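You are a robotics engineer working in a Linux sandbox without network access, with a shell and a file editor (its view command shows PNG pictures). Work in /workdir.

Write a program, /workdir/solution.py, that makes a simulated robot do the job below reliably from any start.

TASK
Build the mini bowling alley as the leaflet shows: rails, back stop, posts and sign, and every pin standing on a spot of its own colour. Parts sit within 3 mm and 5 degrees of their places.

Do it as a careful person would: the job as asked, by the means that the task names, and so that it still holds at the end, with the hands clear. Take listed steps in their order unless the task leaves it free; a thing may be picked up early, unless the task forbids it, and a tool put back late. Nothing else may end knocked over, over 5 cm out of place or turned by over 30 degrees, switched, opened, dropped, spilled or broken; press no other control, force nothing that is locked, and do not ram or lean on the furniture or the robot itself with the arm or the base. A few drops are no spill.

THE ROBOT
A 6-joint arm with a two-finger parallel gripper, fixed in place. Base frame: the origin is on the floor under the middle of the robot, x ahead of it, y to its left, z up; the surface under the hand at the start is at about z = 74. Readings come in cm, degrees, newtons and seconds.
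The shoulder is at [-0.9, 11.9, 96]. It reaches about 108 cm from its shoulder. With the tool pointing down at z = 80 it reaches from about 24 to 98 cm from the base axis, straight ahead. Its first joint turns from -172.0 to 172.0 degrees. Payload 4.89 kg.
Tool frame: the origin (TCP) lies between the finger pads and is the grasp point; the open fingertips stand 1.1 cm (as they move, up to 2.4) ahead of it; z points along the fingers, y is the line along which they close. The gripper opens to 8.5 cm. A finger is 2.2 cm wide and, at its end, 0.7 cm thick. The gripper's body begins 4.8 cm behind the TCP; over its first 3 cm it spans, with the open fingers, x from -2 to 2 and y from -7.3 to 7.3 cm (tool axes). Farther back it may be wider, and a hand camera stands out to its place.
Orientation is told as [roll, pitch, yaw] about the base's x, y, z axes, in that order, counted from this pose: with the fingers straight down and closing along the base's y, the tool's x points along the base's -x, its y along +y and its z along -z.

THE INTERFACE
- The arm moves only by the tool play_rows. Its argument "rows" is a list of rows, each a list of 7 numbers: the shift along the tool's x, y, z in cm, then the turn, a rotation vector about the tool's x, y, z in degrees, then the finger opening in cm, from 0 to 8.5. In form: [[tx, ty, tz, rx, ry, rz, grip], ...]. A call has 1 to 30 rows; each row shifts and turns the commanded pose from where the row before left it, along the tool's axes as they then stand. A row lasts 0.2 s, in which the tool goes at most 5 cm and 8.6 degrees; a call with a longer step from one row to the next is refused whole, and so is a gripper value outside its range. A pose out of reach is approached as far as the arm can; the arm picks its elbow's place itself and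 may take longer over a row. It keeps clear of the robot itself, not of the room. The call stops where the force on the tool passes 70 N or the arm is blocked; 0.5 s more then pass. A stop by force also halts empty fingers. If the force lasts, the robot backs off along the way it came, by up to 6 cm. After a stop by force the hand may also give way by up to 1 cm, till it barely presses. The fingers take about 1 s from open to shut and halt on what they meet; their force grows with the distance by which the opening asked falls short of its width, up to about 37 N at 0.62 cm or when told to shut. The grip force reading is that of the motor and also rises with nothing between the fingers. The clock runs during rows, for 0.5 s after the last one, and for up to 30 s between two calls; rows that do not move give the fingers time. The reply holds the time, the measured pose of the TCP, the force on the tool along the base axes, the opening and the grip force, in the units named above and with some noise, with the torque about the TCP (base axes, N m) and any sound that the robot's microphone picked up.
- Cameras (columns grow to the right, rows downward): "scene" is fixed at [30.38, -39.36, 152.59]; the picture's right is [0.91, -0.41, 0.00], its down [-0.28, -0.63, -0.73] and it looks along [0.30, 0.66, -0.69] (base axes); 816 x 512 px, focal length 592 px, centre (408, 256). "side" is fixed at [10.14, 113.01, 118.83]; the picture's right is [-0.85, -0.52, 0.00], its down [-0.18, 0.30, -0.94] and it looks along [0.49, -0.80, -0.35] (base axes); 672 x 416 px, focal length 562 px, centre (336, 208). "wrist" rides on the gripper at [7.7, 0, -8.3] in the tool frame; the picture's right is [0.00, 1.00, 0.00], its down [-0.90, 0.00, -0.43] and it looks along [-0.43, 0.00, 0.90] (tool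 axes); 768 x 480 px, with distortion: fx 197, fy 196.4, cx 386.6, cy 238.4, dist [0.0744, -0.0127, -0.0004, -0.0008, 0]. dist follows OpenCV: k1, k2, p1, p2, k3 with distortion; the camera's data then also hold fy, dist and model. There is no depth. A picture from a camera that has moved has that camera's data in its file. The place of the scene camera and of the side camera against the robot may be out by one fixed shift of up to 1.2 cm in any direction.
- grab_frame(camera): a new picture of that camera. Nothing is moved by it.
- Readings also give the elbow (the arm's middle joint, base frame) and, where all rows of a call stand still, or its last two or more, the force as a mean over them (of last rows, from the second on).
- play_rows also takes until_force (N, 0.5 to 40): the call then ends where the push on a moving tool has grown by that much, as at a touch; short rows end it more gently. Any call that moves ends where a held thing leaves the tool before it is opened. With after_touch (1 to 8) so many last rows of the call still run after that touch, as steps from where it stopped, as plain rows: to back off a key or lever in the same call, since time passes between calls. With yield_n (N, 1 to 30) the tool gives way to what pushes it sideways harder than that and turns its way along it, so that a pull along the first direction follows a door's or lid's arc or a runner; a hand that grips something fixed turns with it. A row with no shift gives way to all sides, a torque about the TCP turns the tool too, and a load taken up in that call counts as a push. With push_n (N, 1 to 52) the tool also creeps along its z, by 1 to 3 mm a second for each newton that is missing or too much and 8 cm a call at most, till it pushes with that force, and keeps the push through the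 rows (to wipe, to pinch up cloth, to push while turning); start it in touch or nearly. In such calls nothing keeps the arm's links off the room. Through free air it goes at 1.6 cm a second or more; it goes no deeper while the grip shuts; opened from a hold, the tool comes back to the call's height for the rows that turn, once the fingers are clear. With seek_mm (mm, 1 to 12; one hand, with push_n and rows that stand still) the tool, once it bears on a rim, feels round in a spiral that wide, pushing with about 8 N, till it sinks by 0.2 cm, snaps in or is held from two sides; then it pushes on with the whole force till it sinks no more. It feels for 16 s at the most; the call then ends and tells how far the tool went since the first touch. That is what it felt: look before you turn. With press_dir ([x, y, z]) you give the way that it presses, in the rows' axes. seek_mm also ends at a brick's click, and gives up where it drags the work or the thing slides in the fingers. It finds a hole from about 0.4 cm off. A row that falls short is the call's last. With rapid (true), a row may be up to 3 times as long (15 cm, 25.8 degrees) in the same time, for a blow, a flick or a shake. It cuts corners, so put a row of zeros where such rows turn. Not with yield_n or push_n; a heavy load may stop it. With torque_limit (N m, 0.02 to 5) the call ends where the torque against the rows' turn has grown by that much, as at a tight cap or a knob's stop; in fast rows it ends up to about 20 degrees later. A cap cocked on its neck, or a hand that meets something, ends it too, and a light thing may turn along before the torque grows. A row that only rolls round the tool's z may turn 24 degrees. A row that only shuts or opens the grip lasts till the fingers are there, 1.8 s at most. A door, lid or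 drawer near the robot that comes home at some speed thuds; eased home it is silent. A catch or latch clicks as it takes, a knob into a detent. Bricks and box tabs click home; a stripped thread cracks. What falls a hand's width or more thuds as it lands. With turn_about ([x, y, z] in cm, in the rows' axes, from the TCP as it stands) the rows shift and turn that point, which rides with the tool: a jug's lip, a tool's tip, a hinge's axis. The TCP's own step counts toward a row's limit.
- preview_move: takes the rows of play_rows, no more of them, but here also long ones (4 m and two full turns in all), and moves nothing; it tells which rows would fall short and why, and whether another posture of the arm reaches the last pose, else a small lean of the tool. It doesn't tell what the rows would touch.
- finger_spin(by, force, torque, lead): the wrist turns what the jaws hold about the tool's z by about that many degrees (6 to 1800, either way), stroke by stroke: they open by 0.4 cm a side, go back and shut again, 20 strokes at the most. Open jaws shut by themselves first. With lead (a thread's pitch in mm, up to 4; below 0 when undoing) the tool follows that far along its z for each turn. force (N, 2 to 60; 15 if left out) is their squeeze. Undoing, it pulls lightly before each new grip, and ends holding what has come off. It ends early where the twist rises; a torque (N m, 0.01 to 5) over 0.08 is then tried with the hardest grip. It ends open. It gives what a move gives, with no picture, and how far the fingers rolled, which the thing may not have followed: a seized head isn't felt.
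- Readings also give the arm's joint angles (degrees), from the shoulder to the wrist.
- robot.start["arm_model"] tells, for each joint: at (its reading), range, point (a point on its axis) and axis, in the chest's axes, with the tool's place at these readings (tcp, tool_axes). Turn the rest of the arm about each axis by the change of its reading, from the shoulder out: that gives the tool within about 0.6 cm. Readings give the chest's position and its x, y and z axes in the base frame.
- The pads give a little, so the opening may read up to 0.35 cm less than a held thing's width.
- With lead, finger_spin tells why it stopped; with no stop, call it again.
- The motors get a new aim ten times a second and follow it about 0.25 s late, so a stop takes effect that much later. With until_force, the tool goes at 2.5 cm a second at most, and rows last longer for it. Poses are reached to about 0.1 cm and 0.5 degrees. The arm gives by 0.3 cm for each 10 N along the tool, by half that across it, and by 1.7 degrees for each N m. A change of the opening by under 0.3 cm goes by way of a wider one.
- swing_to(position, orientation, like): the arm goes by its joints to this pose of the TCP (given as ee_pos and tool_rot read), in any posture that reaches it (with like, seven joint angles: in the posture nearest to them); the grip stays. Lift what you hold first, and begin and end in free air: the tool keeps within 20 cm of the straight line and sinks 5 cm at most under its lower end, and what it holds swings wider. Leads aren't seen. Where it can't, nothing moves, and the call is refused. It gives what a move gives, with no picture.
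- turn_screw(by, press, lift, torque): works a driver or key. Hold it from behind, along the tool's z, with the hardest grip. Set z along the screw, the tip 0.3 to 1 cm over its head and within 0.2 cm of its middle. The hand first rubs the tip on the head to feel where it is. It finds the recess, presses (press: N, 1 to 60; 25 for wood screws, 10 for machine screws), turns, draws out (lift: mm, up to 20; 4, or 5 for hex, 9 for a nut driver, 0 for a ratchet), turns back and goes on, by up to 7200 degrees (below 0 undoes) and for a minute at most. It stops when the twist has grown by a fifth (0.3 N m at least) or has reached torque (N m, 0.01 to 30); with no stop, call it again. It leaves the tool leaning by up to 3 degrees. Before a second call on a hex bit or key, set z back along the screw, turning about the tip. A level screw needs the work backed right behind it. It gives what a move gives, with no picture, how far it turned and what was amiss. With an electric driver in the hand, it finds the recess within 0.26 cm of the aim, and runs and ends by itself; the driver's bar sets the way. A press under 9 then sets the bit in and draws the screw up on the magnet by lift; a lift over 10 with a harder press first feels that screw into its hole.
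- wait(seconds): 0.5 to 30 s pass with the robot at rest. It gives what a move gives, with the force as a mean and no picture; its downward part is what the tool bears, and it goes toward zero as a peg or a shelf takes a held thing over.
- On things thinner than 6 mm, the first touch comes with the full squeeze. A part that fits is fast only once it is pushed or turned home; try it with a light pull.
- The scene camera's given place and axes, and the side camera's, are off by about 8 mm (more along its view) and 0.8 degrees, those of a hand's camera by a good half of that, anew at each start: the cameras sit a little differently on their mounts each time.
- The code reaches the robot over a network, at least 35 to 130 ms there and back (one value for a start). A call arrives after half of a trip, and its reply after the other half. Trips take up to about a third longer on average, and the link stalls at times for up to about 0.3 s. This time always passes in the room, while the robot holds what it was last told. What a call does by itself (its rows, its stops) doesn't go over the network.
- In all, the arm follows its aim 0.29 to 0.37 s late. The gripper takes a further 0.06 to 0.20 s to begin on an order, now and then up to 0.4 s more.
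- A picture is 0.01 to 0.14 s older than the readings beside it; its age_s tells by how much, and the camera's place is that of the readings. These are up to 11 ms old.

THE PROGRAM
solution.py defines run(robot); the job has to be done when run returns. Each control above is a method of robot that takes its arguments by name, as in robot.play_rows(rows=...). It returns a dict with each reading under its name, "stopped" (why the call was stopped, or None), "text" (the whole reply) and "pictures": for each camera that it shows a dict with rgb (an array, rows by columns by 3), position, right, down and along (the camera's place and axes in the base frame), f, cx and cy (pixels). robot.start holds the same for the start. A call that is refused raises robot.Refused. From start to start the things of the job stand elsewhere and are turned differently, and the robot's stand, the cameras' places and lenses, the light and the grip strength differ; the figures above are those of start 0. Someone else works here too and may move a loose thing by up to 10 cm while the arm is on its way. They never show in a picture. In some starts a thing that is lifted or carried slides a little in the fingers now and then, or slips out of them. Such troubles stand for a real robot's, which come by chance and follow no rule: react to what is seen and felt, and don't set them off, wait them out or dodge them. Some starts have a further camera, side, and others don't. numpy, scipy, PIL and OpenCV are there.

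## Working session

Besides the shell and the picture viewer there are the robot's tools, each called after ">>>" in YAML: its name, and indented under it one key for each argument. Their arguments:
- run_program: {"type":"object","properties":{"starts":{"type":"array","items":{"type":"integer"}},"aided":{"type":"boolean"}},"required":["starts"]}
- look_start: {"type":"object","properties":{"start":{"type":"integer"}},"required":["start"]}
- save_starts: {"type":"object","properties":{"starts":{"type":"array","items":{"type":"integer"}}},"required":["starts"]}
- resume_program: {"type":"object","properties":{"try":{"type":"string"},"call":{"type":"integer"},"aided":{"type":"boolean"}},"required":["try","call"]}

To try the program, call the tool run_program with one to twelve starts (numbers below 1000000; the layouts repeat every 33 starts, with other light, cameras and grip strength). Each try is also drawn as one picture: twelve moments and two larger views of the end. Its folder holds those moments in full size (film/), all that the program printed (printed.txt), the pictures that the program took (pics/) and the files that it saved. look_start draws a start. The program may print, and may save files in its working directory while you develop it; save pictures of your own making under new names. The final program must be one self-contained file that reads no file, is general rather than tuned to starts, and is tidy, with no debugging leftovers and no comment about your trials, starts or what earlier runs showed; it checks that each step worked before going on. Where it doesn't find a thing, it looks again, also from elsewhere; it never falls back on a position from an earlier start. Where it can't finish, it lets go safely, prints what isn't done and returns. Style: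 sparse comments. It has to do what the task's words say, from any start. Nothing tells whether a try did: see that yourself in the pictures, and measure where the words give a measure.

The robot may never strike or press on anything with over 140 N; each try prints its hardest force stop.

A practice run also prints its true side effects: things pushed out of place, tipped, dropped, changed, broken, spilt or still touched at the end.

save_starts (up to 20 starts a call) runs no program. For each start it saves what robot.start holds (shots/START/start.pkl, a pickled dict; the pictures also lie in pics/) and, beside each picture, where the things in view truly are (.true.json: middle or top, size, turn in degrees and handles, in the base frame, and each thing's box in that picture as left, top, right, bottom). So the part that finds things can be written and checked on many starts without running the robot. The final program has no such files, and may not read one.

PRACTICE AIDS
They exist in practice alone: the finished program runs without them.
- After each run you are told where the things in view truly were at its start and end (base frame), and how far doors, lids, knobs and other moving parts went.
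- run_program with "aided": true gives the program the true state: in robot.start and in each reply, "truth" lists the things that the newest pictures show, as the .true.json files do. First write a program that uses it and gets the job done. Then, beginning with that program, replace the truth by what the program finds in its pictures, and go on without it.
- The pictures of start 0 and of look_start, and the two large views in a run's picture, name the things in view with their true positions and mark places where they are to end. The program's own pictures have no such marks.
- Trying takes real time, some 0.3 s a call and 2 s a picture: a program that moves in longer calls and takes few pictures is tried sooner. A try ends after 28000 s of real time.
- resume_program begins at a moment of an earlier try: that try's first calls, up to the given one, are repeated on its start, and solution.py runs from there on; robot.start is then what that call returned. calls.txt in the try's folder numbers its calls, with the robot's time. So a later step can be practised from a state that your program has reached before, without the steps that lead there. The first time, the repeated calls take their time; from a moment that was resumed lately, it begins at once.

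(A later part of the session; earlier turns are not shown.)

```bash
cd /workdir && cat p/10_base.py p/20_arm.py
```

```text
"""Builds the mini bowling alley: rails, back stop, posts, sign, then the pins from the rear row to the front.

Lengths are in cm and angles in degrees. The lane's frame lies in the middle of the board's face, with y toward the
foul line and z up.
"""
import itertools
from collections import namedtuple

import cv2
import numpy as np
from scipy.ndimage import uniform_filter1d
from scipy.optimize import least_squares
from scipy.spatial.transform import Rotation

X, Y, Z = np.eye(3)
TABLE, MAT = 74.0, 74.9
ROWS = ('blue', 'green', 'yellow', 'red')


class Trouble(Exception):
    """A step that could not be done."""


# ---------------------------------------------------------------- geometry

def unit(v):
    v = np.asarray(v, float)
    return v / np.maximum(np.linalg.norm(v, axis=-1, keepdims=True), 1e-9)


def norm(v):
    return np.linalg.norm(v, axis=-1)


def turn(rotvec):
    return Rotation.from_rotvec(np.array(rotvec, float), degrees=True).as_matrix()


def rotvec_of(R):
    return Rotation.from_matrix(R).as_rotvec(degrees=True)


def heading(angle):
    a = np.radians(angle)
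    return np.stack([np.cos(a), np.sin(a), np.zeros_like(a)], -1)


def bearing(v):
    return np.degrees(np.arctan2(v[..., 1], v[..., 0]))


def angle_between(a, b):
    return np.degrees(np.arccos(np.clip(unit(a) @ unit(b), -1, 1)))


def wrapped(angle):
    return (angle + 180) % 360 - 180


def axes(z, x):
    """The rotation with this z axis whose x axis is nearest to x."""
    z = unit(z)
    y = unit(np.cross(z, x))
    return np.stack([np.cross(y, z), y, z], -1)


def swing(a, b):
    """The shortest rotation vector that takes direction a to b."""
    return unit(np.cross(a, b)) * angle_between(a, b)


def grid(*ranges):
    return np.stack(np.meshgrid(*ranges, indexing='ij'), -1)


class Pose:
    def __init__(self, p=(0, 0, 0), R=np.eye(3)):
        self.p, self.R = np.array(p, float), np.array(R, float)
        self.x, self.y, self.z = self.R.T

    def __matmul__(self, other):
        return Pose(self.at(other.p), self.R @ other.R)

    def at(self, local):
        return self.p + np.asarray(local, float) @ self.R.T

    def local(self, world):
        return (np.asarray(world, float) - self.p) @ self.R

    def inverse(self):
        return Pose(-self.p @ self.R, self.R.T)

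    def moved(self, shift):
        return Pose(self.p + shift, self.R)

    def varied(self, v):
        return self @ Pose(v[:3], turn(v[3:6]))


# ---------------------------------------------------------------- pictures

def strength(chroma, colour):
    """How strongly each pixel has this colour: about 1 on the paint itself, about 0 or less elsewhere."""
    u, v = chroma[..., 0], chroma[..., 1]
    if colour == 'red':
        return u - np.abs(v)
    if colour == 'yellow':
        return -v - 1.6 * np.abs(u - 0.1)
    if colour == 'green':
        return 1.5 * np.minimum(-u, -v)
    if colour == 'blue':
        return 1.5 * np.minimum(-u, v)
    if colour == 'teal':
        return -u - 2 * np.abs(v)
    return 2.5 * np.minimum(u, -v) - 2.5 * np.maximum(np.abs(u + v) - 0.3, 0)


def paint(chroma, colour):
    return np.clip((strength(chroma, colour) - 0.25) / 0.3, 0, 1)


def open_to(chroma, colour):
    """Where no paint of another colour may hide a thing of this colour."""
    return 1 - np.max([paint(chroma, other) for other in ROWS if other != colour], 0)


class View:
    """A picture with its lens and its place."""

    def __init__(self, picture):
        self.rgb = picture['rgb'].astype(np.float32)
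        R = np.array([picture['right'], picture['down'], picture['along']], float).T
        self.pose = Pose(picture['position'], Rotation.from_matrix(R).as_matrix())
        self.focal = np.array([picture['f'], picture.get('fy', picture['f'])], float)
        self.centre = np.array([picture['cx'], picture['cy']], float)
        self.dist = np.array(picture.get('dist', np.zeros(5)), float)
        self.clear = np.zeros(self.rgb.shape[:2], np.float32)
        self.clear[3:-3, 3:-3] = 1
        self.tool = None
        self._chroma = None

    def pixel(self, points):
        q = self.pose.local(points)
        depth = np.maximum(q[..., 2], 1e-2)
        x, y = q[..., 0] / depth, q[..., 1] / depth
        k1, k2, p1, p2, k3 = self.dist
        r2 = np.minimum(x * x + y * y, 5.0)
        gain = 1 + r2 * (k1 + r2 * (k2 + r2 * k3))
        xy = np.clip(x * y, -5, 5)
        return np.stack([x * gain + 2 * p1 * xy + p2 * (r2 + 2 * np.minimum(x * x, 5)),
                         y * gain + 2 * p2 * xy + p1 * (r2 + 2 * np.minimum(y * y, 5))], -1) * self.focal + self.centre

    def ray(self, pixels):
        pixels = np.asarray(pixels, float)
        K = np.array([[self.focal[0], 0, self.centre[0]], [0, self.focal[1], self.centre[1]], [0, 0, 1]])
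        flat = cv2.undistortPointsIter(pixels.reshape(-1, 1, 2), K, self.dist, None, None, (3, 30, 1e-7))
        flat = flat.reshape(pixels.shape)
        return unit(np.concatenate([flat, np.ones_like(flat[..., :1])], -1)) @ self.pose.R.T

    def sample(self, image, points):
        return sample(image, self.pixel(points))

    def sees(self, points):
        return self.sample(self.clear, points) > 0.99

    @property
    def chroma(self):
        """Log ratios of red and of blue to green, with the colour cast taken out."""
        if self._chroma is None:
            f = np.log(cv2.GaussianBlur(self.rgb, (0, 0), 0.7) + 4)
            c = f[..., [0, 2]] - f[..., [1]]
            pale = (self.clear > 0) & (f[..., 1] > 4.2) & (np.abs(c[..., 0] - c[..., 1] + 0.03) < 0.22) \
                & (np.abs(c).max(-1) < 0.3)
            self._chroma = c - (np.median(c[pale], 0) if pale.sum() > 500 else np.float32(0.07))
        return self._chroma

    def paint(self, colour, points):
        return paint(self.sample(self.chroma, points), colour)

    def speckle(self):
        """Marks fine two-way texture, such as the flutes in a cardboard edge."""
        corners = np.sqrt(np.abs(cv2.cornerMinEigenVal(cv2.GaussianBlur(np.log(self.rgb[..., 0] + 12), (0, 0), 0.5), 5)))
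        floor = 2 * np.median(corners)
        return np.clip((corners - floor) / (floor + 0.03), 0, 1)

    def straight_map(self):
        """For each pixel of a picture without distortion, its place in this one."""
        rows, columns = self.clear.shape
        flat = (grid(np.arange(rows), np.arange(columns))[..., ::-1] - self.centre) / self.focal
        return self.pixel(self.pose.at(np.dstack([flat, np.ones((rows, columns))]))).astype(np.float32)


class Volume:
    """The mean, over the views that see it, of some picture's value at each cell over a patch of the table."""
    CELL = 0.4

    def __init__(self, views, value, frame, size, weight=lambda view: view.clear):
        self.frame = frame.moved(-frame.R @ [size[0] / 2, size[1] / 2, 0] - frame.p[2] * Z)
        self.shape = tuple(int(side / self.CELL) for side in size)
        straight = views[0].straight_map()
        self.images = [(view, cv2.remap(np.dstack([value(view) * trust, trust]), straight, None, cv2.INTER_LINEAR))
                       for view, trust in zip(views, map(weight, views))]
        self.levels, self.quorum = {}, min(2.5, 0.7 * len(views))

    def level(self, z):
        key = int(round(z / self.CELL))
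        if key not in self.levels:
            total = np.zeros(self.shape + (2,), np.float32)
            for view, image in self.images:
                H = view.pose.R.T @ np.c_[self.frame.y * self.CELL, self.frame.x * self.CELL,
                                          self.frame.at(key * self.CELL * Z) - view.pose.p]
                if view.pose.p[2] > z + 3:
                    H[:2] = H[:2] * view.focal[:, None] + view.centre[:, None] * H[2]
                    total += cv2.warpPerspective(image, H, self.shape[::-1], flags=cv2.INTER_LINEAR | cv2.WARP_INVERSE_MAP)
            self.levels[key] = total[..., 0] / np.maximum(total[..., 1], self.quorum)
        return self.levels[key]

    def search(self, points, weights, angles, heights, least, apart=2.0):
        """Yields (score, pose) where the weighted points of a model score at least `least`, the best first."""
        pad = int(norm(points[:, :2]).max() / self.CELL) + 2
        poses = [Pose(height * Z, turn(angle * Z)) for height in heights for angle in angles]
        padded, best, which = {}, np.full(self.shape, -1, np.float32), np.zeros(self.shape, int)
        for index, pose in enumerate(poses):
            score = np.zeros(self.shape, np.float32)
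            for (i, j, k), weight in zip(np.round(pose.at(points) / self.CELL).astype(int) + [pad, pad, 0], weights):
                if k not in padded:
                    padded[k] = np.pad(self.level(k * self.CELL), pad)
                score = cv2.scaleAdd(padded[k][i:i + self.shape[0], j:j + self.shape[1]], float(weight), score)
            which[score > best] = index
            best = np.maximum(best, score)
        while best.max() >= least:
            cell = peak(best)
            pose = poses[which[cell]].moved(np.r_[cell, 0] * self.CELL)
            yield float(best[cell]), self.frame @ pose
            for x, y, _ in np.round(pose.at(np.r_[points[weights > 0], [[0, 0, 0]]]) / self.CELL).astype(int):
                cv2.circle(best, (int(y), int(x)), int(apart / self.CELL), -1, -1)


def sample(image, pixels):
    flat = np.clip(pixels, -1e4, 1e4).reshape(-1, 2).astype(np.float32)
    padded = np.zeros(((len(flat) // 1024 + 1) * 1024, 2), np.float32)
    padded[:len(flat)] = flat
    values = cv2.remap(image, padded.reshape(-1, 1024, 2), None, cv2.INTER_LINEAR)
    return values.reshape(-1, *image.shape[2:])[:len(flat)].reshape(pixels.shape[:-1] + image.shape[2:])


def disc(radius):
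    r = int(np.ceil(radius))
    return (norm(grid(np.arange(-r, r + 1), np.arange(-r, r + 1))) <= radius).astype(np.float32)


def shifted(image, by):
    """The image as seen from cells that lie `by` farther on."""
    return cv2.warpAffine(image, np.float32([[1, 0, -by[1]], [0, 1, -by[0]]]), image.shape[1::-1])


def peak(scores):
    return np.unravel_index(np.argmax(scores), scores.shape)


def robust_solve(design, target, scale, prior, start):
    """Least squares that shrugs off outliers; `prior` is how far each unknown, begun at `start`, may stray."""
    weight = np.ones(len(target))
    for spread in scale * np.array([4, 2, 1, 1]):
        A = np.r_[design * weight[:, None] / scale, np.diag(1 / np.asarray(prior, float))]
        v = np.linalg.lstsq(A, np.r_[target * weight / scale, -np.asarray(start) / prior], rcond=None)[0]
        weight = 1 / np.sqrt(1 + ((design @ v - target) / spread) ** 2)
    return v, np.abs(design @ v - target)


def meet(origins, rays):
    """The point nearest to these rays, and its distance from each."""
    across = np.eye(3) - rays[:, :, None] * rays[:, None, :]
    point = np.linalg.lstsq(across.sum(0), np.einsum('nij,nj->i', across, origins), rcond=None)[0]
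    return point, norm(np.cross(point - origins, rays))


def find_circle(view, centre, radius, spans, least=0.7):
    """The middle of a level disc near `centre`, at the same height, or None."""
    ring = heading(np.arange(0, 360, 7.5))
    design = np.c_[ring[:, :2], np.ones(len(ring))]
    centre = np.array(centre, float)
    for span in spans:
        radii = np.linspace(radius - span, radius + span, 31)
        pixels = view.pixel(centre + ring[:, None] * radii[:, None])
        if sample(view.clear, pixels).min() < 0.99:
            return None
        colours = sample(view.rgb, pixels)
        inner, outer = np.median(colours[:, :4].mean(1), 0), colours[:, -4:].mean(1, keepdims=True)
        contrast = norm(inner - outer)
        inside = np.clip(((colours - outer) * (inner - outer)).sum(-1) / (contrast ** 2 + 1), -0.1, 1.1)
        edge = radii[0] + (inside.sum(1) - 0.5) * (radii[1] - radii[0])
        weight = usable = (contrast[:, 0] > 18).astype(float)
        for _ in range(5):
            fit = np.linalg.lstsq(np.r_[design * weight[:, None], [Z]], np.r_[edge * weight, radius], rcond=None)[0]
            miss = np.abs(design @ fit - edge)
            weight = usable / np.sqrt(1 + (miss / 0.03) ** 2)
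        centre[:2] += fit[:2]
    return centre if np.mean(usable * (miss < 0.07)) > least and abs(fit[2] - radius) < 0.1 else None


# ---------------------------------------------------------------- the arm

FINGER_BALLS = 22
PAD = np.array([0, 0, 1.0])


def fingertip(opening):
    """How far the fingertips stand ahead of the TCP."""
    return np.interp(opening, [0, 2, 4, 6, 7.5, 8.5], [2.4, 2.4, 2.25, 1.9, 1.5, 1.1])


def hand_balls(opening):
    """The hand as balls (x, y, z, radius) in the tool's frame; the fingers come first."""
    half, tip = opening / 2, fingertip(opening)
    balls = []
    for side in (-1, 1):
        balls += [(x, side * (half + 0.35), tip - 0.35, 0.35) for x in (-0.75, 0, 0.75)]
        balls += [(x, side * (half + 0.55), tip - z, 0.55) for x in (-0.6, 0.6) for z in (1.1, 1.9, 2.7, 3.5)]
    for side in (-1, 1):
        balls += [(x, side * (half + 1.9), tip - z, 1.15) for x in (-0.6, 0.6) for z in (4.6, 5.9)]
        balls += [(x, side * y, z, 1.5) for x in (-0.5, 0.5) for y in (2.6, 4.8 + half / 4) for z in (-6.0, -7.8)]
    balls += [(0, y, -6.8, 2.0) for y in (-1.5, 1.5)]
    balls += [(0, 0, z, 4.2) for z in (-11, -14, -17, -20)]
    balls += [(x, y, -8.6, 1.9) for x in (5.2, 7.8) for y in (-1.2, 1.2)]
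    balls += [(-4.3, y, -8.4, 1.8) for y in (-1, 1)]
    return np.array(balls, float)


class Kinematics:
    """Closed-form reach of the six-joint arm, with its sizes taken from the arm's model."""

    def __init__(self, start):
        model = start['arm_model']
        chest = Pose(start['chest position'], np.array(start['chest axes']).T)
        base, shoulder, _, elbow, wrist, _, flange = chest.at(model['point'])
        side, down = np.array(model['axis'])[[1, 6]] @ chest.R.T
        tcp = chest.at(model['tcp'])
        self.base = np.r_[base[:2], shoulder[2]]
        self.length = (tcp - wrist) @ down
        centre = tcp - self.length * down
        self.lateral = (centre - base) @ side
        self.link = norm(np.cross(centre - wrist, side))
        upper, lower = norm(np.cross(elbow - shoulder, side)), norm(np.cross(wrist - elbow, side))
        self.span = 25.0, upper + lower - 1.0
        self.roll_zero = 0.0
        self.roll_zero = model['at'][6] - self.solve(tcp, chest.R @ np.array(model['tool_axes']).T)[2]
        self.roll_limit = model['range'][6][1] - 4

    def solve(self, p, R):
        """Reach to spare, the first and the last joint's angles, and the two wrist housings' places."""
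        z, y = R[..., 2], R[..., 1]
        centre = p - self.length * z
        out = centre - self.base
        first = bearing(out) - np.degrees(np.arcsin(np.minimum(self.lateral / norm(out[..., :2]), 1)))
        side = heading(first + 90)
        link = unit(np.cross(z, side))
        housing = centre - self.link * link
        stretch = norm(np.cross(housing - self.base, side))
        spare = np.minimum(self.span[1] - stretch, stretch - self.span[0])
        spare = np.minimum(spare, 40 * (0.88 - np.abs((z * side).sum(-1))))
        roll = np.degrees(np.arctan2((y * link).sum(-1), (y * np.cross(link, z)).sum(-1)))
        return spare, first, wrapped(roll + self.roll_zero), np.stack([centre, housing, housing - 9 * side], -2)

    def spare(self, p, R):
        spare, _, roll, _ = self.solve(p, R)
        return np.minimum(spare, (self.roll_limit - np.abs(roll)) / 2)

    def between(self, a, b, count):
        """Poses from a to b, turning the way that keeps the last joint within its range."""
        lean = swing(a.z, b.z)
        twist = rotvec_of((turn(lean) @ a.R).T @ b.R)[2]
        (_, first_a, roll_a, _), (_, first_b, roll_b, _) = self.solve(a.p, a.R), self.solve(b.p, b.R)
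        twist += 360 * np.round((roll_b - roll_a - wrapped(first_b - first_a) - twist) / 360)
        t = np.linspace(0, 1, count + 1)[1:, None]
        return a.p + t * (b.p - a.p), turn(t * lean) @ a.R @ turn(t * twist * Z), norm(lean) + abs(twist)


class Arm:
    def __init__(self, robot):
        self.robot = robot
        self.kin = Kinematics(robot.start)
        self.read(robot.start)
        self.aim, self.checks, self.grip = self.pose, 1, min(self.opening, 8.5)
        self.mount = self.pose.inverse() @ View(robot.start['pictures']['wrist']).pose

    def read(self, reply):
        R = Rotation.from_euler('xyz', reply['tool_rot'], degrees=True).as_matrix() @ np.diag([-1.0, 1.0, -1.0])
        self.pose = Pose(reply['ee_pos'], R)
        self.opening, self.force = reply['opening'], np.array(reply['ft_force'])
        self.stopped = reply.get('stopped')

    def play(self, rows, **options):
        rows = [[*map(float, row), float(self.grip)] for row in rows]
        self.read(self.robot.play_rows(rows=rows, **options))

    def move(self, *goals, step=3.0, force=None):
        """Goes straight through these poses. Returns False where a touch or a stop ended the move."""
        rows, at = [], self.aim
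        for goal in goals:
            sweep = self.kin.between(at, goal, 1)[2]
            count = int(max(norm(goal.p - at.p) / step, sweep / min(7.0, 4 * step))) + 1
            for p, R in zip(*self.kin.between(at, goal, count)[:2]):
                rows.append((np.r_[at.local(p), rotvec_of(at.R.T @ R)], Pose(p, R)))
                at = rows[-1][1]
            rows += [] if force else [(np.zeros(6), at)]
        for i in range(0, len(rows), 30):
            part = rows[i:i + 30]
            self.play([row for row, _ in part], **({'until_force': force} if force else {}))
            if self.stopped:
                self.aim = self.stop_place([self.aim] + [pose for _, pose in part]) if force else self.pose
                self.checks = min(self.checks, 3 if force else 0)
                return False
            self.aim = part[-1][1]
        if not force:
            self.settle_aim()
        return True

    def stop_place(self, way):
        places = []
        for a, b in zip(way, way[1:]):
            along = unit(b.p - a.p)
            places.append(a.moved(along * np.clip((self.pose.p - a.p) @ along, -0.5, norm(b.p - a.p))))
        return min(places, key=lambda place: norm(place.p - self.pose.p))

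    def settle_aim(self):
        """Draws the pose taken for commanded toward the measured one, which scatters about it."""
        off = np.r_[self.aim.local(self.pose.p), rotvec_of(self.aim.R.T @ self.pose.R)]
        self.checks = 1 if norm(off[:3]) > 0.45 or norm(off[3:]) > 1.0 else min(self.checks + 1, 6)
        self.aim = self.aim.varied(off / self.checks)

    def feel_for_gap(self, push, width):
        self.play(np.zeros((5, 6)), push_n=push, seek_mm=width)
        self.aim, self.checks = self.pose, 0

    def hand(self, opening):
        self.grip = opening
        self.play(np.zeros((1, 6)))

    def picture(self):
        view = View(self.robot.grab_frame(camera='wrist')['pictures']['wrist'])
        view.tool, view.pose = self.pose, self.pose @ self.mount
        half, tip = self.opening / 2, fingertip(self.opening)
        for side in (-1, 1):
            finger = [(x, side * (half + y), z) for x in (-1.4, 1.4) for y in (-0.3, 1.4) for z in (tip + 0.3, -2)]
            links = [(1.6, side * (half + y), z) for y in (-0.5, 3.6) for z in (tip - 3.6, tip - 5)]
            links += [(x, side * y, -6) for x in (-1, 2.4) for y in (0.5, 8)]
            palm = [(x, side * y, z) for x, z in ((-1, -4.6), (2.2, -4.6), (3, -9)) for y in (0, 8)]
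            for corners in (finger, links, palm):
                outline = cv2.convexHull(view.pixel(self.pose.at(corners)).astype(np.int32))
                cv2.fillConvexPoly(view.clear, outline, 0)
        return view
```

```bash
cd /workdir && cat p/30_lane.py p/40_parts.py
```

```text
# ---------------------------------------------------------------- the lane

SPOTS = np.array([(4.5 * (i - (3 - row) / 2), -12.88 + 3.897 * row, 0) for row in range(4) for i in range(4 - row)])
SPOT_COLOURS = [ROWS[row] for row in range(4) for _ in range(4 - row)]
SPOT_RADIUS = 1.65
LANE_RISE = 2.3
GROOVE_X, GROOVE_MIDDLE, GROOVE_DEPTH = 9.8, 0.73, 0.9
HOLE_X, HOLE_Y, HOLE_DEPTH = 7.0, -20.0, 3.0
SLOT_Y = -16.75
LANE_BOXES = (((-11, -22, -2), (11, 22, 0)), ((-9, -21.3, 0), (9, -18.7, HOLE_DEPTH)))
SLEEVE_DEPTH = 4.05


def search_lane(view, middle, reach, cell):
    """The best match of the spots' pattern in a picture, as (score from 0 to 1, the lane's pose)."""
    steps = np.arange(-reach, reach, cell)
    points = grid(middle[0] + steps, middle[1] + steps, [middle[2]])[:, :, 0]
    chroma, clear = view.sample(view.chroma, points), view.sample(view.clear, points)
    inner = disc(1.2 / cell)
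    outer = disc(2.7 / cell)
    gap = disc(2.0 / cell)
    outer -= np.pad(gap, (len(outer) - len(gap)) // 2)
    maps = {}
    for colour in ROWS:
        within, around = (cv2.filter2D(paint(chroma, colour) * clear, -1, mask / mask.sum()) for mask in (inner, outer))
        maps[colour] = np.maximum(within - 1.5 * around, 0)
    hub, best = SPOTS.mean(0), (0.0, None)
    for angle in np.arange(0, 360, 8 * cell):
        R = turn(angle * Z)
        score = sum(shifted(maps[colour], R @ (spot - hub) / cell) for spot, colour in zip(SPOTS, SPOT_COLOURS))
        if score.max() / len(SPOTS) > best[0]:
            best = score.max() / len(SPOTS), Pose(points[peak(score)] - R @ hub, R)
    return best


def spot_pixels(view, lane):
    """The indices and the pixels of the spots that show whole."""
    found = [(i, find_circle(view, spot, SPOT_RADIUS, (0.5, 0.5, 0.5))) for i, spot in enumerate(lane.at(SPOTS))]
    found = [(i, centre) for i, centre in found if centre is not None and view.paint(SPOT_COLOURS[i], centre) > 0.5]
    return [i for i, _ in found], view.pixel(np.reshape([centre for _, centre in found], (-1, 3)))


def calibrate(views, lanes, mount):
    """Fits the camera's place on the hand and the lane's pose to the spots in several views."""
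    lane = lanes[0]
    for _ in range(2):
        seen = [spot_pixels(view, guess) for view, guess in zip(views, lanes)]

        def misses(v):
            spots = lane.varied(np.r_[v[6:9], 0, 0, v[9]]).at(SPOTS)
            for view in views:
                view.pose = view.tool @ mount.varied(v[:6])
            return np.concatenate([(view.pixel(spots[which]) - pixels).ravel()
                                   for view, (which, pixels) in zip(views, seen)] + [0.1 * v[:6]])

        fit = least_squares(misses, np.zeros(10), loss='soft_l1', f_scale=0.3)
        error = np.sqrt(np.mean(misses(fit.x) ** 2))
        mount, lane = mount.varied(fit.x[:6]), lane.varied(np.r_[fit.x[6:9], 0, 0, fit.x[9]])
        lanes = [lane] * len(views)
    good = sum(len(which) >= 6 for which, _ in seen) >= 4 and error < 0.6
    return (mount, lane) if good else None


def track_lane(views, lane):
    """The lane's pose after a small shift on the table, or None where too few spots show."""
    for _ in range(2):
        seen = [(view, *spot_pixels(view, lane)) for view in views]
        if len({i for _, which, _ in seen for i in which}) < 4:
            return None

        def misses(v):
            spots = lane.varied([v[0], v[1], 0, 0, 0, v[2]]).at(SPOTS)
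            return np.concatenate([(view.pixel(spots[which]) - pixels).ravel() for view, which, pixels in seen])

        v = least_squares(misses, np.zeros(3), loss='soft_l1', f_scale=0.3).x
        lane = lane.varied([v[0], v[1], 0, 0, 0, v[2]])
    return lane


# ---------------------------------------------------------------- the parts

class Solid:
    """A box, rounded by a radius, that the hand keeps clear of."""

    def __init__(self, pose, low, high, radius=0.0):
        low, high = np.array(low, float), np.array(high, float)
        self.pose, self.half, self.radius = pose @ Pose((low + high) / 2), (high - low) / 2, radius

    def distance(self, points):
        q = np.abs(self.pose.local(points)) - self.half
        return norm(np.maximum(q, 0)) + np.minimum(q.max(-1), 0) - self.radius


def nudge(pose, pivot, v):
    """The pose shifted by v[:3] and turned by v[3:6] about `pivot`, all in its own axes."""
    return pose @ Pose(pivot + v[:3], turn(v[3:6])) @ Pose(-pivot)


def motion_rows(points, normals, pivot):
    """How far points move along their normals with each part of a nudge."""
    return np.c_[normals, np.radians(np.cross(points - pivot, normals))]


class Rod:
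    """A turned part. Its frame lies in the middle of its foot, with z along its axis."""

    def __init__(self, name, colour, outline, holds, proof, stripes=(-1, -1)):
        self.name, self.colour, self.holds, self.proof, self.stripes = name, colour, holds, proof, stripes
        self.outline = np.array(outline, float)
        self.length, self.radius = self.outline[-1, 1], self.outline[:, 0].max()
        edges = np.diff(self.outline, axis=0)
        slopes = bearing(edges) - 90
        rings = []
        for start, edge, slope, after in zip(self.outline, edges, slopes, np.r_[slopes[1:], 90]):
            rings += [(*(start + t * edge), slope) for t in np.linspace(0, 1, int(norm(edge) / 0.3) + 2)]
            rings += [(*(start + edge), a) for a in np.arange(slope, after, 12)[1:]]
        r, h, slope = (column[:, None, None] for column in np.array(rings).T)
        around = heading(np.arange(0, 360, 7.5))
        self.skin = r * around + h * Z
        self.normals = np.cos(np.radians(slope)) * around + np.sin(np.radians(slope)) * Z

    def width(self, h):
        return 2 * np.interp(h, self.outline[1:-1, 1], self.outline[1:-1, 0])

    def plain(self, h):
        return (h < self.stripes[0]) | (h > self.stripes[1])

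    def grip(self, hold, tilt):
        """The tool's pose in the part's frame, for a hand that holds it at this height and leans this far from its axis."""
        R = turn(tilt * Y) @ axes(-Z, X)
        depth = max(1.3 * np.cos(np.radians(tilt)), 1.1)
        return Pose(hold * Z - (fingertip(0) - depth) * R[:, 2], R)

    def balls(self):
        h = np.linspace(0.6 * self.radius, self.length - 0.5, 9)
        return np.c_[0 * h, 0 * h, h, np.maximum(self.width(h), self.width(h + 1)) / 2]

    def solids(self, pose):
        body = self.outline[self.outline[:, 0] > 0.9 * self.radius, 1].max()
        top = self.width(self.length - 0.6) / 2
        return [Solid(pose, 0.5 * self.radius * Z, (body - 0.4) * Z, self.radius),
                Solid(pose, (body - 0.4) * Z, (self.length - 0.4) * Z, top + 0.05)]

    def edges(self, view, pose, span):
        """The outline's points in sight, their normals, how far out from them an edge shows, and if it is a clean one."""
        eye = pose.local(view.pose.p)
        facing = ((self.skin - eye) * self.normals).sum(-1) > 0
        rim = facing != np.roll(facing, 1, 1)
        rim[1:] |= facing[1:] != facing[:-1]
        rim &= self.plain(self.skin[..., 2])
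        points, normals = self.skin[rim], self.normals[rim]
        keep = np.unique(np.round(view.pixel(pose.at(points)) / 2) @ [1e4, 1], return_index=True)[1]
        points, rays = points[keep], unit(points[keep] - eye)
        normals = unit(normals[keep] - rays * (normals[keep] * rays).sum(-1, keepdims=True))
        sight = points + 0.3 * normals - eye
        h = np.linspace(0, self.length, 18)
        crossings = eye + sight[:, None] * ((h - eye[2]) / (sight[:, 2:] + 1e-9))[..., None]
        outermost = (norm(crossings[..., :2]) > self.width(h) / 2).all(1)
        points, normals = points[outermost], normals[outermost]
        t = np.arange(-min(span, 0.9 * self.radius), span + 0.01, 0.04)
        pixels = view.pixel(pose.at(points[:, None] + normals[:, None] * t[:, None]))
        painted = paint(sample(view.chroma, pixels), self.colour)
        rough = t[np.argmax(np.cumsum(painted - 0.5, 1), 1)]
        slope = (np.gradient(sample(view.rgb, pixels), axis=1) ** 2).sum(-1) + 1e-6
        slope *= np.exp(-((t - rough[:, None]) / 0.2) ** 2)
        inner = t < rough[:, None]
        clean = (inner.sum(1) > 2) & (rough < span - 0.1) & (np.abs(painted - inner).mean(1) < 0.2)
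        seen = sample(view.clear, pixels).min(1) > 0.99
        return points[seen], normals[seen], (slope @ t / slope.sum(1))[seen], clean[seen]

    def all_edges(self, views, pose, span):
        return [np.concatenate(column) for column in zip(*(self.edges(view, pose, span) for view in views))]

    def fit(self, views, pose, prior, pivot=None, spans=(0.9, 0.6, 0.45)):
        """The pose near this one that best matches the outline in these views, and what share of it they confirm."""
        pivot = self.length / 2 * Z if pivot is None else pivot
        total = np.zeros(7)
        for span in spans:
            points, normals, offsets, clean = self.all_edges(views, pose, span)
            if clean.sum() < 12:
                return pose, 0.0
            design = np.c_[motion_rows(points, normals, pivot), np.ones(len(offsets))][clean]
            v, miss = robust_solve(design, offsets[clean], 0.05, np.r_[prior, 1e-3, 0.02], total)
            pose, total[:6] = nudge(pose, pivot, v), total[:6] + v[:6]
        return pose, np.sum(miss < 0.12) / len(clean)

    def locate_held(self, view, pose, pivot, first):
        """The pose in the fingers, in which the part may have turned a little about the pads, or None."""
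        pose, support = self.fit([view], pose, (0.2, 0.08, 0.03, 0.5, 2.0), pivot)
        return pose if support > 0.5 else None

    def fit_top(self, views, pose):
        return pose, 0.0

    def cover(self, view, pose):
        """What share of the part's inside shows its colour, or None where too little of it is in sight."""
        h = np.linspace(0.7, self.length - 0.5, 14)
        h = h[self.plain(h), None]
        across = unit(np.cross(pose.z, pose.p - view.pose.p))
        points = np.concatenate([pose.p + h * pose.z + side * 0.3 * self.width(h) * across for side in (-1, 0, 1)])
        free = view.sees(points) & (open_to(view.sample(view.chroma, points), self.colour) > 0.7)
        return np.mean(view.paint(self.colour, points[free]) > 0.5) if free.mean() > 0.35 else None

    def search(self, volume, lying, floors, least):
        h = np.linspace(0.8, self.length - 0.7, 9)
        h = h[self.plain(h) & (lying or h > self.length - 8)]
        if lying:
            model = Pose((-self.length / 2, 0, self.radius), axes(X, Z))
            ring, angles = np.array([Y, -Y]), np.arange(0, 360, 10)
        else:
            model, ring, angles = Pose(), heading(np.arange(0, 360, 60)), [0]
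        around = (h[:, None] * Z + ring[:, None] * (self.width(h)[:, None] / 2 + 0.9)).reshape(-1, 3)
        beyond = np.array([self.length + 1.0, -1.0][:1 + lying])[:, None] * Z
        points = model.at(np.r_[h[:, None] * Z, around, beyond])
        weights = np.r_[np.full(len(h), 1 / len(h)), np.full(len(around), -0.5 / len(around)), np.full(len(beyond), -0.1)]
        return [(score, pose @ model) for score, pose in
                itertools.islice(volume.search(points, weights, angles, floors, least, apart=1.7), 12)]


class Pin(Rod):
    RINGS = np.array([2.55, 3.05, 3.45, 3.8, 4.3])

    def fit_top(self, views, pose):
        """The pose of a standing pin, told by its flat top, and how well the views agree on it."""
        top = pose.at((self.length - 0.03) * Z)
        found = [(view, find_circle(view, top, 0.885, (0.5, 0.35, 0.25, 0.25), least=0.6))
                 for view in views if angle_between(view.pose.p - top, Z) < 60]
        shifts = np.array([centre - top for view, centre in found if centre is not None and norm(centre - top) < 0.9
                           and strength(view.sample(view.chroma, centre), self.colour) > 0.12])
        if len(shifts) == 0:
            return pose, 0.0
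        misses = norm(shifts - np.median(shifts, 0))
        if np.sum(misses < 0.15) < max(min(len(views), 2), len(shifts) / 2):
            return pose, 0.0
        return pose.moved(shifts[misses < 0.15].mean(0)), 1 - np.minimum(misses, 0.3).mean()

    def locate_held(self, view, pose, pivot, first):
        """The pose in the fingers, told by the two white rings, or None. Small turns are left to the touch and to a later look."""
        pitches, scores = np.arange(-100, 100, 0.5), []
        for pitch in pitches:
            guess = nudge(pose, pivot, np.r_[0, 0, 0, pitch * Y])
            around = heading(bearing(guess.local(view.pose.p)) + np.arange(-40, 41, 10))
            colours = view.sample(view.rgb, guess.at(self.radius * around + self.RINGS[:, None, None] * Z))
            white = np.log(colours.min(-1) + 8).mean(1)
            scores.append(white[1::2].min() - white[::2].mean() - np.ptp(white[::2]) / 3)
        scores = np.array(scores)
        if scores[np.abs(pitches) < 7].max() > max(0.08, 0.6 * scores.max()):
            return pose
        return nudge(pose, pivot, np.r_[0, 0, 0, pitches[np.argmax(scores)] * Y]) if scores.max() > 0.2 else None


class Panel:
    """A cardboard part. Its frame lies in the middle of its lower edge, with x along it and z up."""
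    FLUTE, GAUGE, OPENING = 0.765, 0.48, 2.0

    def __init__(self, name, top_line, ends, travel, push, slack, grip_at=0.0, thickness=0.3):
        self.name, self.top_line, self.grip_at, self.thickness = name, np.array(top_line, float), grip_at, thickness
        self.half, self.travel, self.push, self.slack = self.top_line[-1, 0], travel, push, slack
        self.ends = np.array(ends)

    def top(self, s, w=0.0):
        s, w = np.broadcast_arrays(s, w)
        return np.stack([s, w, np.interp(s, *self.top_line.T)], -1)

    def balls(self):
        top = self.top(np.linspace(-self.half, self.half, int(self.half) + 2))
        return np.c_[np.r_[top, top * [1, 1, 0] + 0.3 * Z], np.full(2 * len(top), self.thickness / 2 + 0.15)]

    def solids(self, pose):
        spans = zip(self.top_line, self.top_line[1:])
        return [Solid(pose, (a[0], 0, 0), (b[0], 0, max(a[1], b[1])), self.thickness / 2) for a, b in spans]

    def search(self, speckle, least):
        on = self.top(np.linspace(0.5 - self.half, self.half - 0.5, 16))
        beside = np.r_[on[::3] + 1.6 * Y, on[1::3] - 1.6 * Y]
        beyond = self.top(np.outer([-1, 1], self.half + np.array([0.9, 1.8])).ravel())
        weights = np.r_[np.full(16, 1 / 16), np.full(len(beside), -0.7 / len(beside)), np.full(4, -1 / 16)]
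        angles = np.arange(0, 180 if self.top_line[0, 1] == self.top_line[-1, 1] else 360, 36 / self.half)
        return speckle.search(np.r_[on, beside, beyond], weights, angles, TABLE + np.arange(0, 2.5, 0.4), least)

    def sightings(self, view, pose, span):
        """Places along the top edge, and how far across from them the flutes show."""
        s = np.arange(self.ends[0] + 0.2, self.ends[1] - 0.2, self.FLUTE / 8)
        w = np.arange(-span - 0.3, span + 0.31, 0.05)
        pixels = view.pixel(pose.at(self.top(s[:, None], w)))
        light = np.sqrt(sample(view.rgb, pixels)[..., 0] + 8)
        seen = cv2.erode(sample(view.clear, pixels).min(1)[:, None], np.ones((9, 1))) > 0.99
        ripple = (light - cv2.blur(light, (1, 8))) * seen * np.exp(-2j * np.pi * s / self.FLUTE)[:, None]
        found = []
        for i in range(0, len(s) - 32, 12):
            window = np.hanning(34)[1:-1] * seen[i:i + 32, 0]
            energy = np.abs(window @ ripple[i:i + 32] / 16) ** 2
            middle = np.argmax(np.convolve(energy, np.ones(7), 'same'))
            near = np.abs(w - w[middle]) < 0.33
            if window.sum() > 14 and abs(w[middle]) <= span and energy[near].mean() > 0.002 + 3 * np.median(energy[~near]):
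                found.append((s[i + 16], energy[near] @ w[near] / energy[near].sum()))
        return np.reshape(found, (-1, 2)).T

    def line_up(self, view, pose, spans):
        """The pose moved across and turned to match the top edge in a view from straight over it, or None."""
        for span in spans:
            s, w = self.sightings(view, pose, span)
            if len(s) < 4:
                return None
            v, miss = robust_solve(np.c_[np.ones(len(s)), np.radians(s)], w, 0.05, (2, 10), (0, 0))
            pose = pose.varied([0, v[0], 0, 0, 0, v[1]])
        return pose if np.median(miss) < 0.08 else None

    def end_shown(self, view, pose, end, span):
        """The point, on the line of the top edge, at which one of its ends shows, or None."""
        t = np.arange(-span - 1, span + 0.6, 0.04)
        points = pose.at(self.top(end + np.sign(end) * t[:, None], np.array([-0.4, 0.4, -0.1, 0, 0.1])))
        seen = view.sees(points).all(1)
        if not seen[t < 0.4].all():
            return None
        colours = np.sqrt(view.sample(view.rgb, points[seen]) + 8)
        beside = np.linspace(colours[:, 0], colours[:, 1], 5, axis=1)
        unlike = norm(colours[:, 2:, None] - beside[:, None]).min(2).mean(1)
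        last = 24
        for _ in range(2):
            usual = np.median(unlike[max(last - 24, 0):last + 1])
            last = np.argmax(np.cumsum(np.minimum(unlike, usual) - 0.45 * usual))
        return points[last, 3] if 10 < last < len(unlike) - 6 else None

    def match_ends(self, views, pose, span, rise):
        """The pose moved along, and up by about `rise` at most, to match the ends, and how many sightings agree."""
        normals, gaps = [], []
        for view, end in itertools.product(views, self.ends):
            point = self.end_shown(view, self.line_up(view, pose, (0.5,)) or pose, end, span)
            if point is not None:
                normals.append(unit(np.cross(pose.local(point) - pose.local(view.pose.p), Y)))
                gaps.append(normals[-1] @ (pose.local(point) - self.top(end)))
        if len(gaps) < 3:
            return pose, 0
        v, miss = robust_solve(np.array(normals)[:, ::2], np.array(gaps), 0.07, (3, rise), (0, 0))
        return pose @ Pose([v[0], 0, v[1]]), np.sum(miss < 0.2)

    def edge_points(self):
        return self.top(np.arange(*self.ends, self.FLUTE / 8)[:, None], np.array([-0.08, 0, 0.08]))

    def locate(self, views, pose):
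        """The pose that matches the top edge in views from straight over it, or None."""
        pair = max(itertools.combinations(views, 2), key=lambda pair: abs((pair[0].pose.p - pair[1].pose.p) @ pose.x))
        pose, pivot = self.match_ends(views, Pose(pose.p, axes(Z, pose.x)), 2.0, 3)[0], self.top(0.0)
        frames = [self.line_up(view, pose, (0.5,)) or pose for view in pair]

        def likeness(options):
            points = nudged(self.edge_points(), pivot, options)
            return alike(*(flutes(view, frame.at(points)) for view, frame in zip(pair, frames)))

        v, best = climb(likeness, [0], [0], np.arange(-0.55, 0.56, 0.11), np.arange(-6, 6.1, 7 / self.half))
        pose, agreeing = self.match_ends(views, nudge(frames[0], pivot, np.r_[v[:3], v[3] * Y]), 0.7, 1e-3)
        return pose if best > 0.4 and agreeing >= 3 and abs((pair[0].pose.p - pair[1].pose.p) @ pose.x) > 4 else None

    def locate_held(self, view, pose, pivot, first):
        """The pose in the fingers, or None. `first` is the view and the pose from when the part was gripped."""
        first_view, first_pose = first
        pivot = np.r_[first_pose.local(first_view.pose.p)[0], pivot[1:]]
        edge = first_pose.local((self.line_up(first_view, first_pose, (0.4,)) or first_pose).at(self.edge_points()))
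        edge = edge[(np.abs(edge[:, 0, 0] - pivot[0]) < 8) & first_view.sees(first_pose.at(edge)).all(1)]
        if len(edge) < 24:
            return None
        pattern = flutes(first_view, first_pose.at(edge))

        def likeness(options):
            return alike(pattern, flutes(view, pose.at(nudged(edge, pivot, options)))) - (options / (3, 3, 30, 60)) ** 2 @ np.ones(4)

        along = np.arange(-0.2, 0.21, 0.1)
        v, best = climb(likeness, along, (-0.04, 0, 0.04), np.arange(-0.3, 0.31, 0.1), (-1.5, 0, 1.5))
        if best < 0.8:
            v, best = climb(likeness, along, (v[1], v[1] + 0.02), np.arange(-3.6, 1.5, 0.12), np.arange(-10, 10.1, 2.5))
        return nudge(pose, pivot, np.r_[v[0], 0, v[2], 0, v[3], 0]) if best > 0.5 else None


def nudged(points, pivot, options):
    """The points for each option of a shift and a pitch."""
    return np.einsum('nij,swj->nswi', turn(options[:, 3:] * Y), points - pivot) + pivot + options[:, None, None, :3]


def flutes(view, points):
    """The fine pattern along rows of points, and where it is in sight."""
    pixels = view.pixel(points)
    light = np.sqrt(sample(view.rgb[..., 0], pixels) + 8)
    return light - uniform_filter1d(light, 8, axis=-2), uniform_filter1d(sample(view.clear, pixels), 9, axis=-2) > 0.99


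def alike(a, b):
    seen = a[1] & b[1]
    both, first, second = ((p * q * seen).sum((-2, -1)) for p, q in ((a[0], b[0]), (a[0], a[0]), (b[0], b[0])))
    return both / np.sqrt(first * second + 1e-6) * (seen.mean((-2, -1)) > 0.5)


def climb(merit, *ranges):
    """The option of highest merit on a grid, refined, and its merit."""
    options = grid(*ranges).reshape(-1, len(ranges))
    around = grid(*([0] if len(r) < 2 else (r[1] - r[0]) * np.arange(-1, 2) for r in ranges)).reshape(-1, len(ranges))
    for fineness in (0.5, 0.5, 0.25, 0.25, 0.1, 0):
        merits = merit(options)
        options = options[np.argmax(merits)] + fineness * around
    return options[0], merits.max()


PIN_OUTLINE = [(0, 0), (1.3, 0), (1.43, 0.15), (1.48, 4.0), (1.42, 4.6), (1.27, 5.2), (1.03, 5.85), (0.82, 6.4),
               (0.74, 6.85), (0.74, 7.25), (0.9, 7.27), (0.9, 8.4), (0.82, 8.5), (0, 8.5)]
PINS = {colour: Pin(colour + ' pin', colour, PIN_OUTLINE, holds=(7.9, 1.6), proof=0.35, stripes=(2.3, 4.3)) for colour in ROWS}
POST = Rod('post', 'wood', [(0, 0), (0.4, 0), (0.5, 0.15), (0.5, 13.35), (0.4, 13.5), (0, 13.5)], holds=(10.8,), proof=0.7)
RAIL = Panel('rail', [(-19.2, 6.1), (-6.7, 6.1), (2.9, 3.1), (19.2, 3.1)], ends=(-19.24, 18.6), travel=GROOVE_DEPTH,
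             push=5, slack=(0.27, 0.35, 0.25), grip_at=-5.0)
BACK_STOP = Panel('back stop', [(-11.4, 8.2), (11.4, 8.2)], ends=(-10.98, 10.98), travel=5.3, push=14, slack=(0.2, 0.45, 0.25))
SIGN = Panel('sign', [(-7.8, 5.5), (7.8, 5.5)], ends=(-6.24, 6.24), travel=SLEEVE_DEPTH, push=5, slack=(0.35, 0.35, 0.4),
             thickness=1.6)
```

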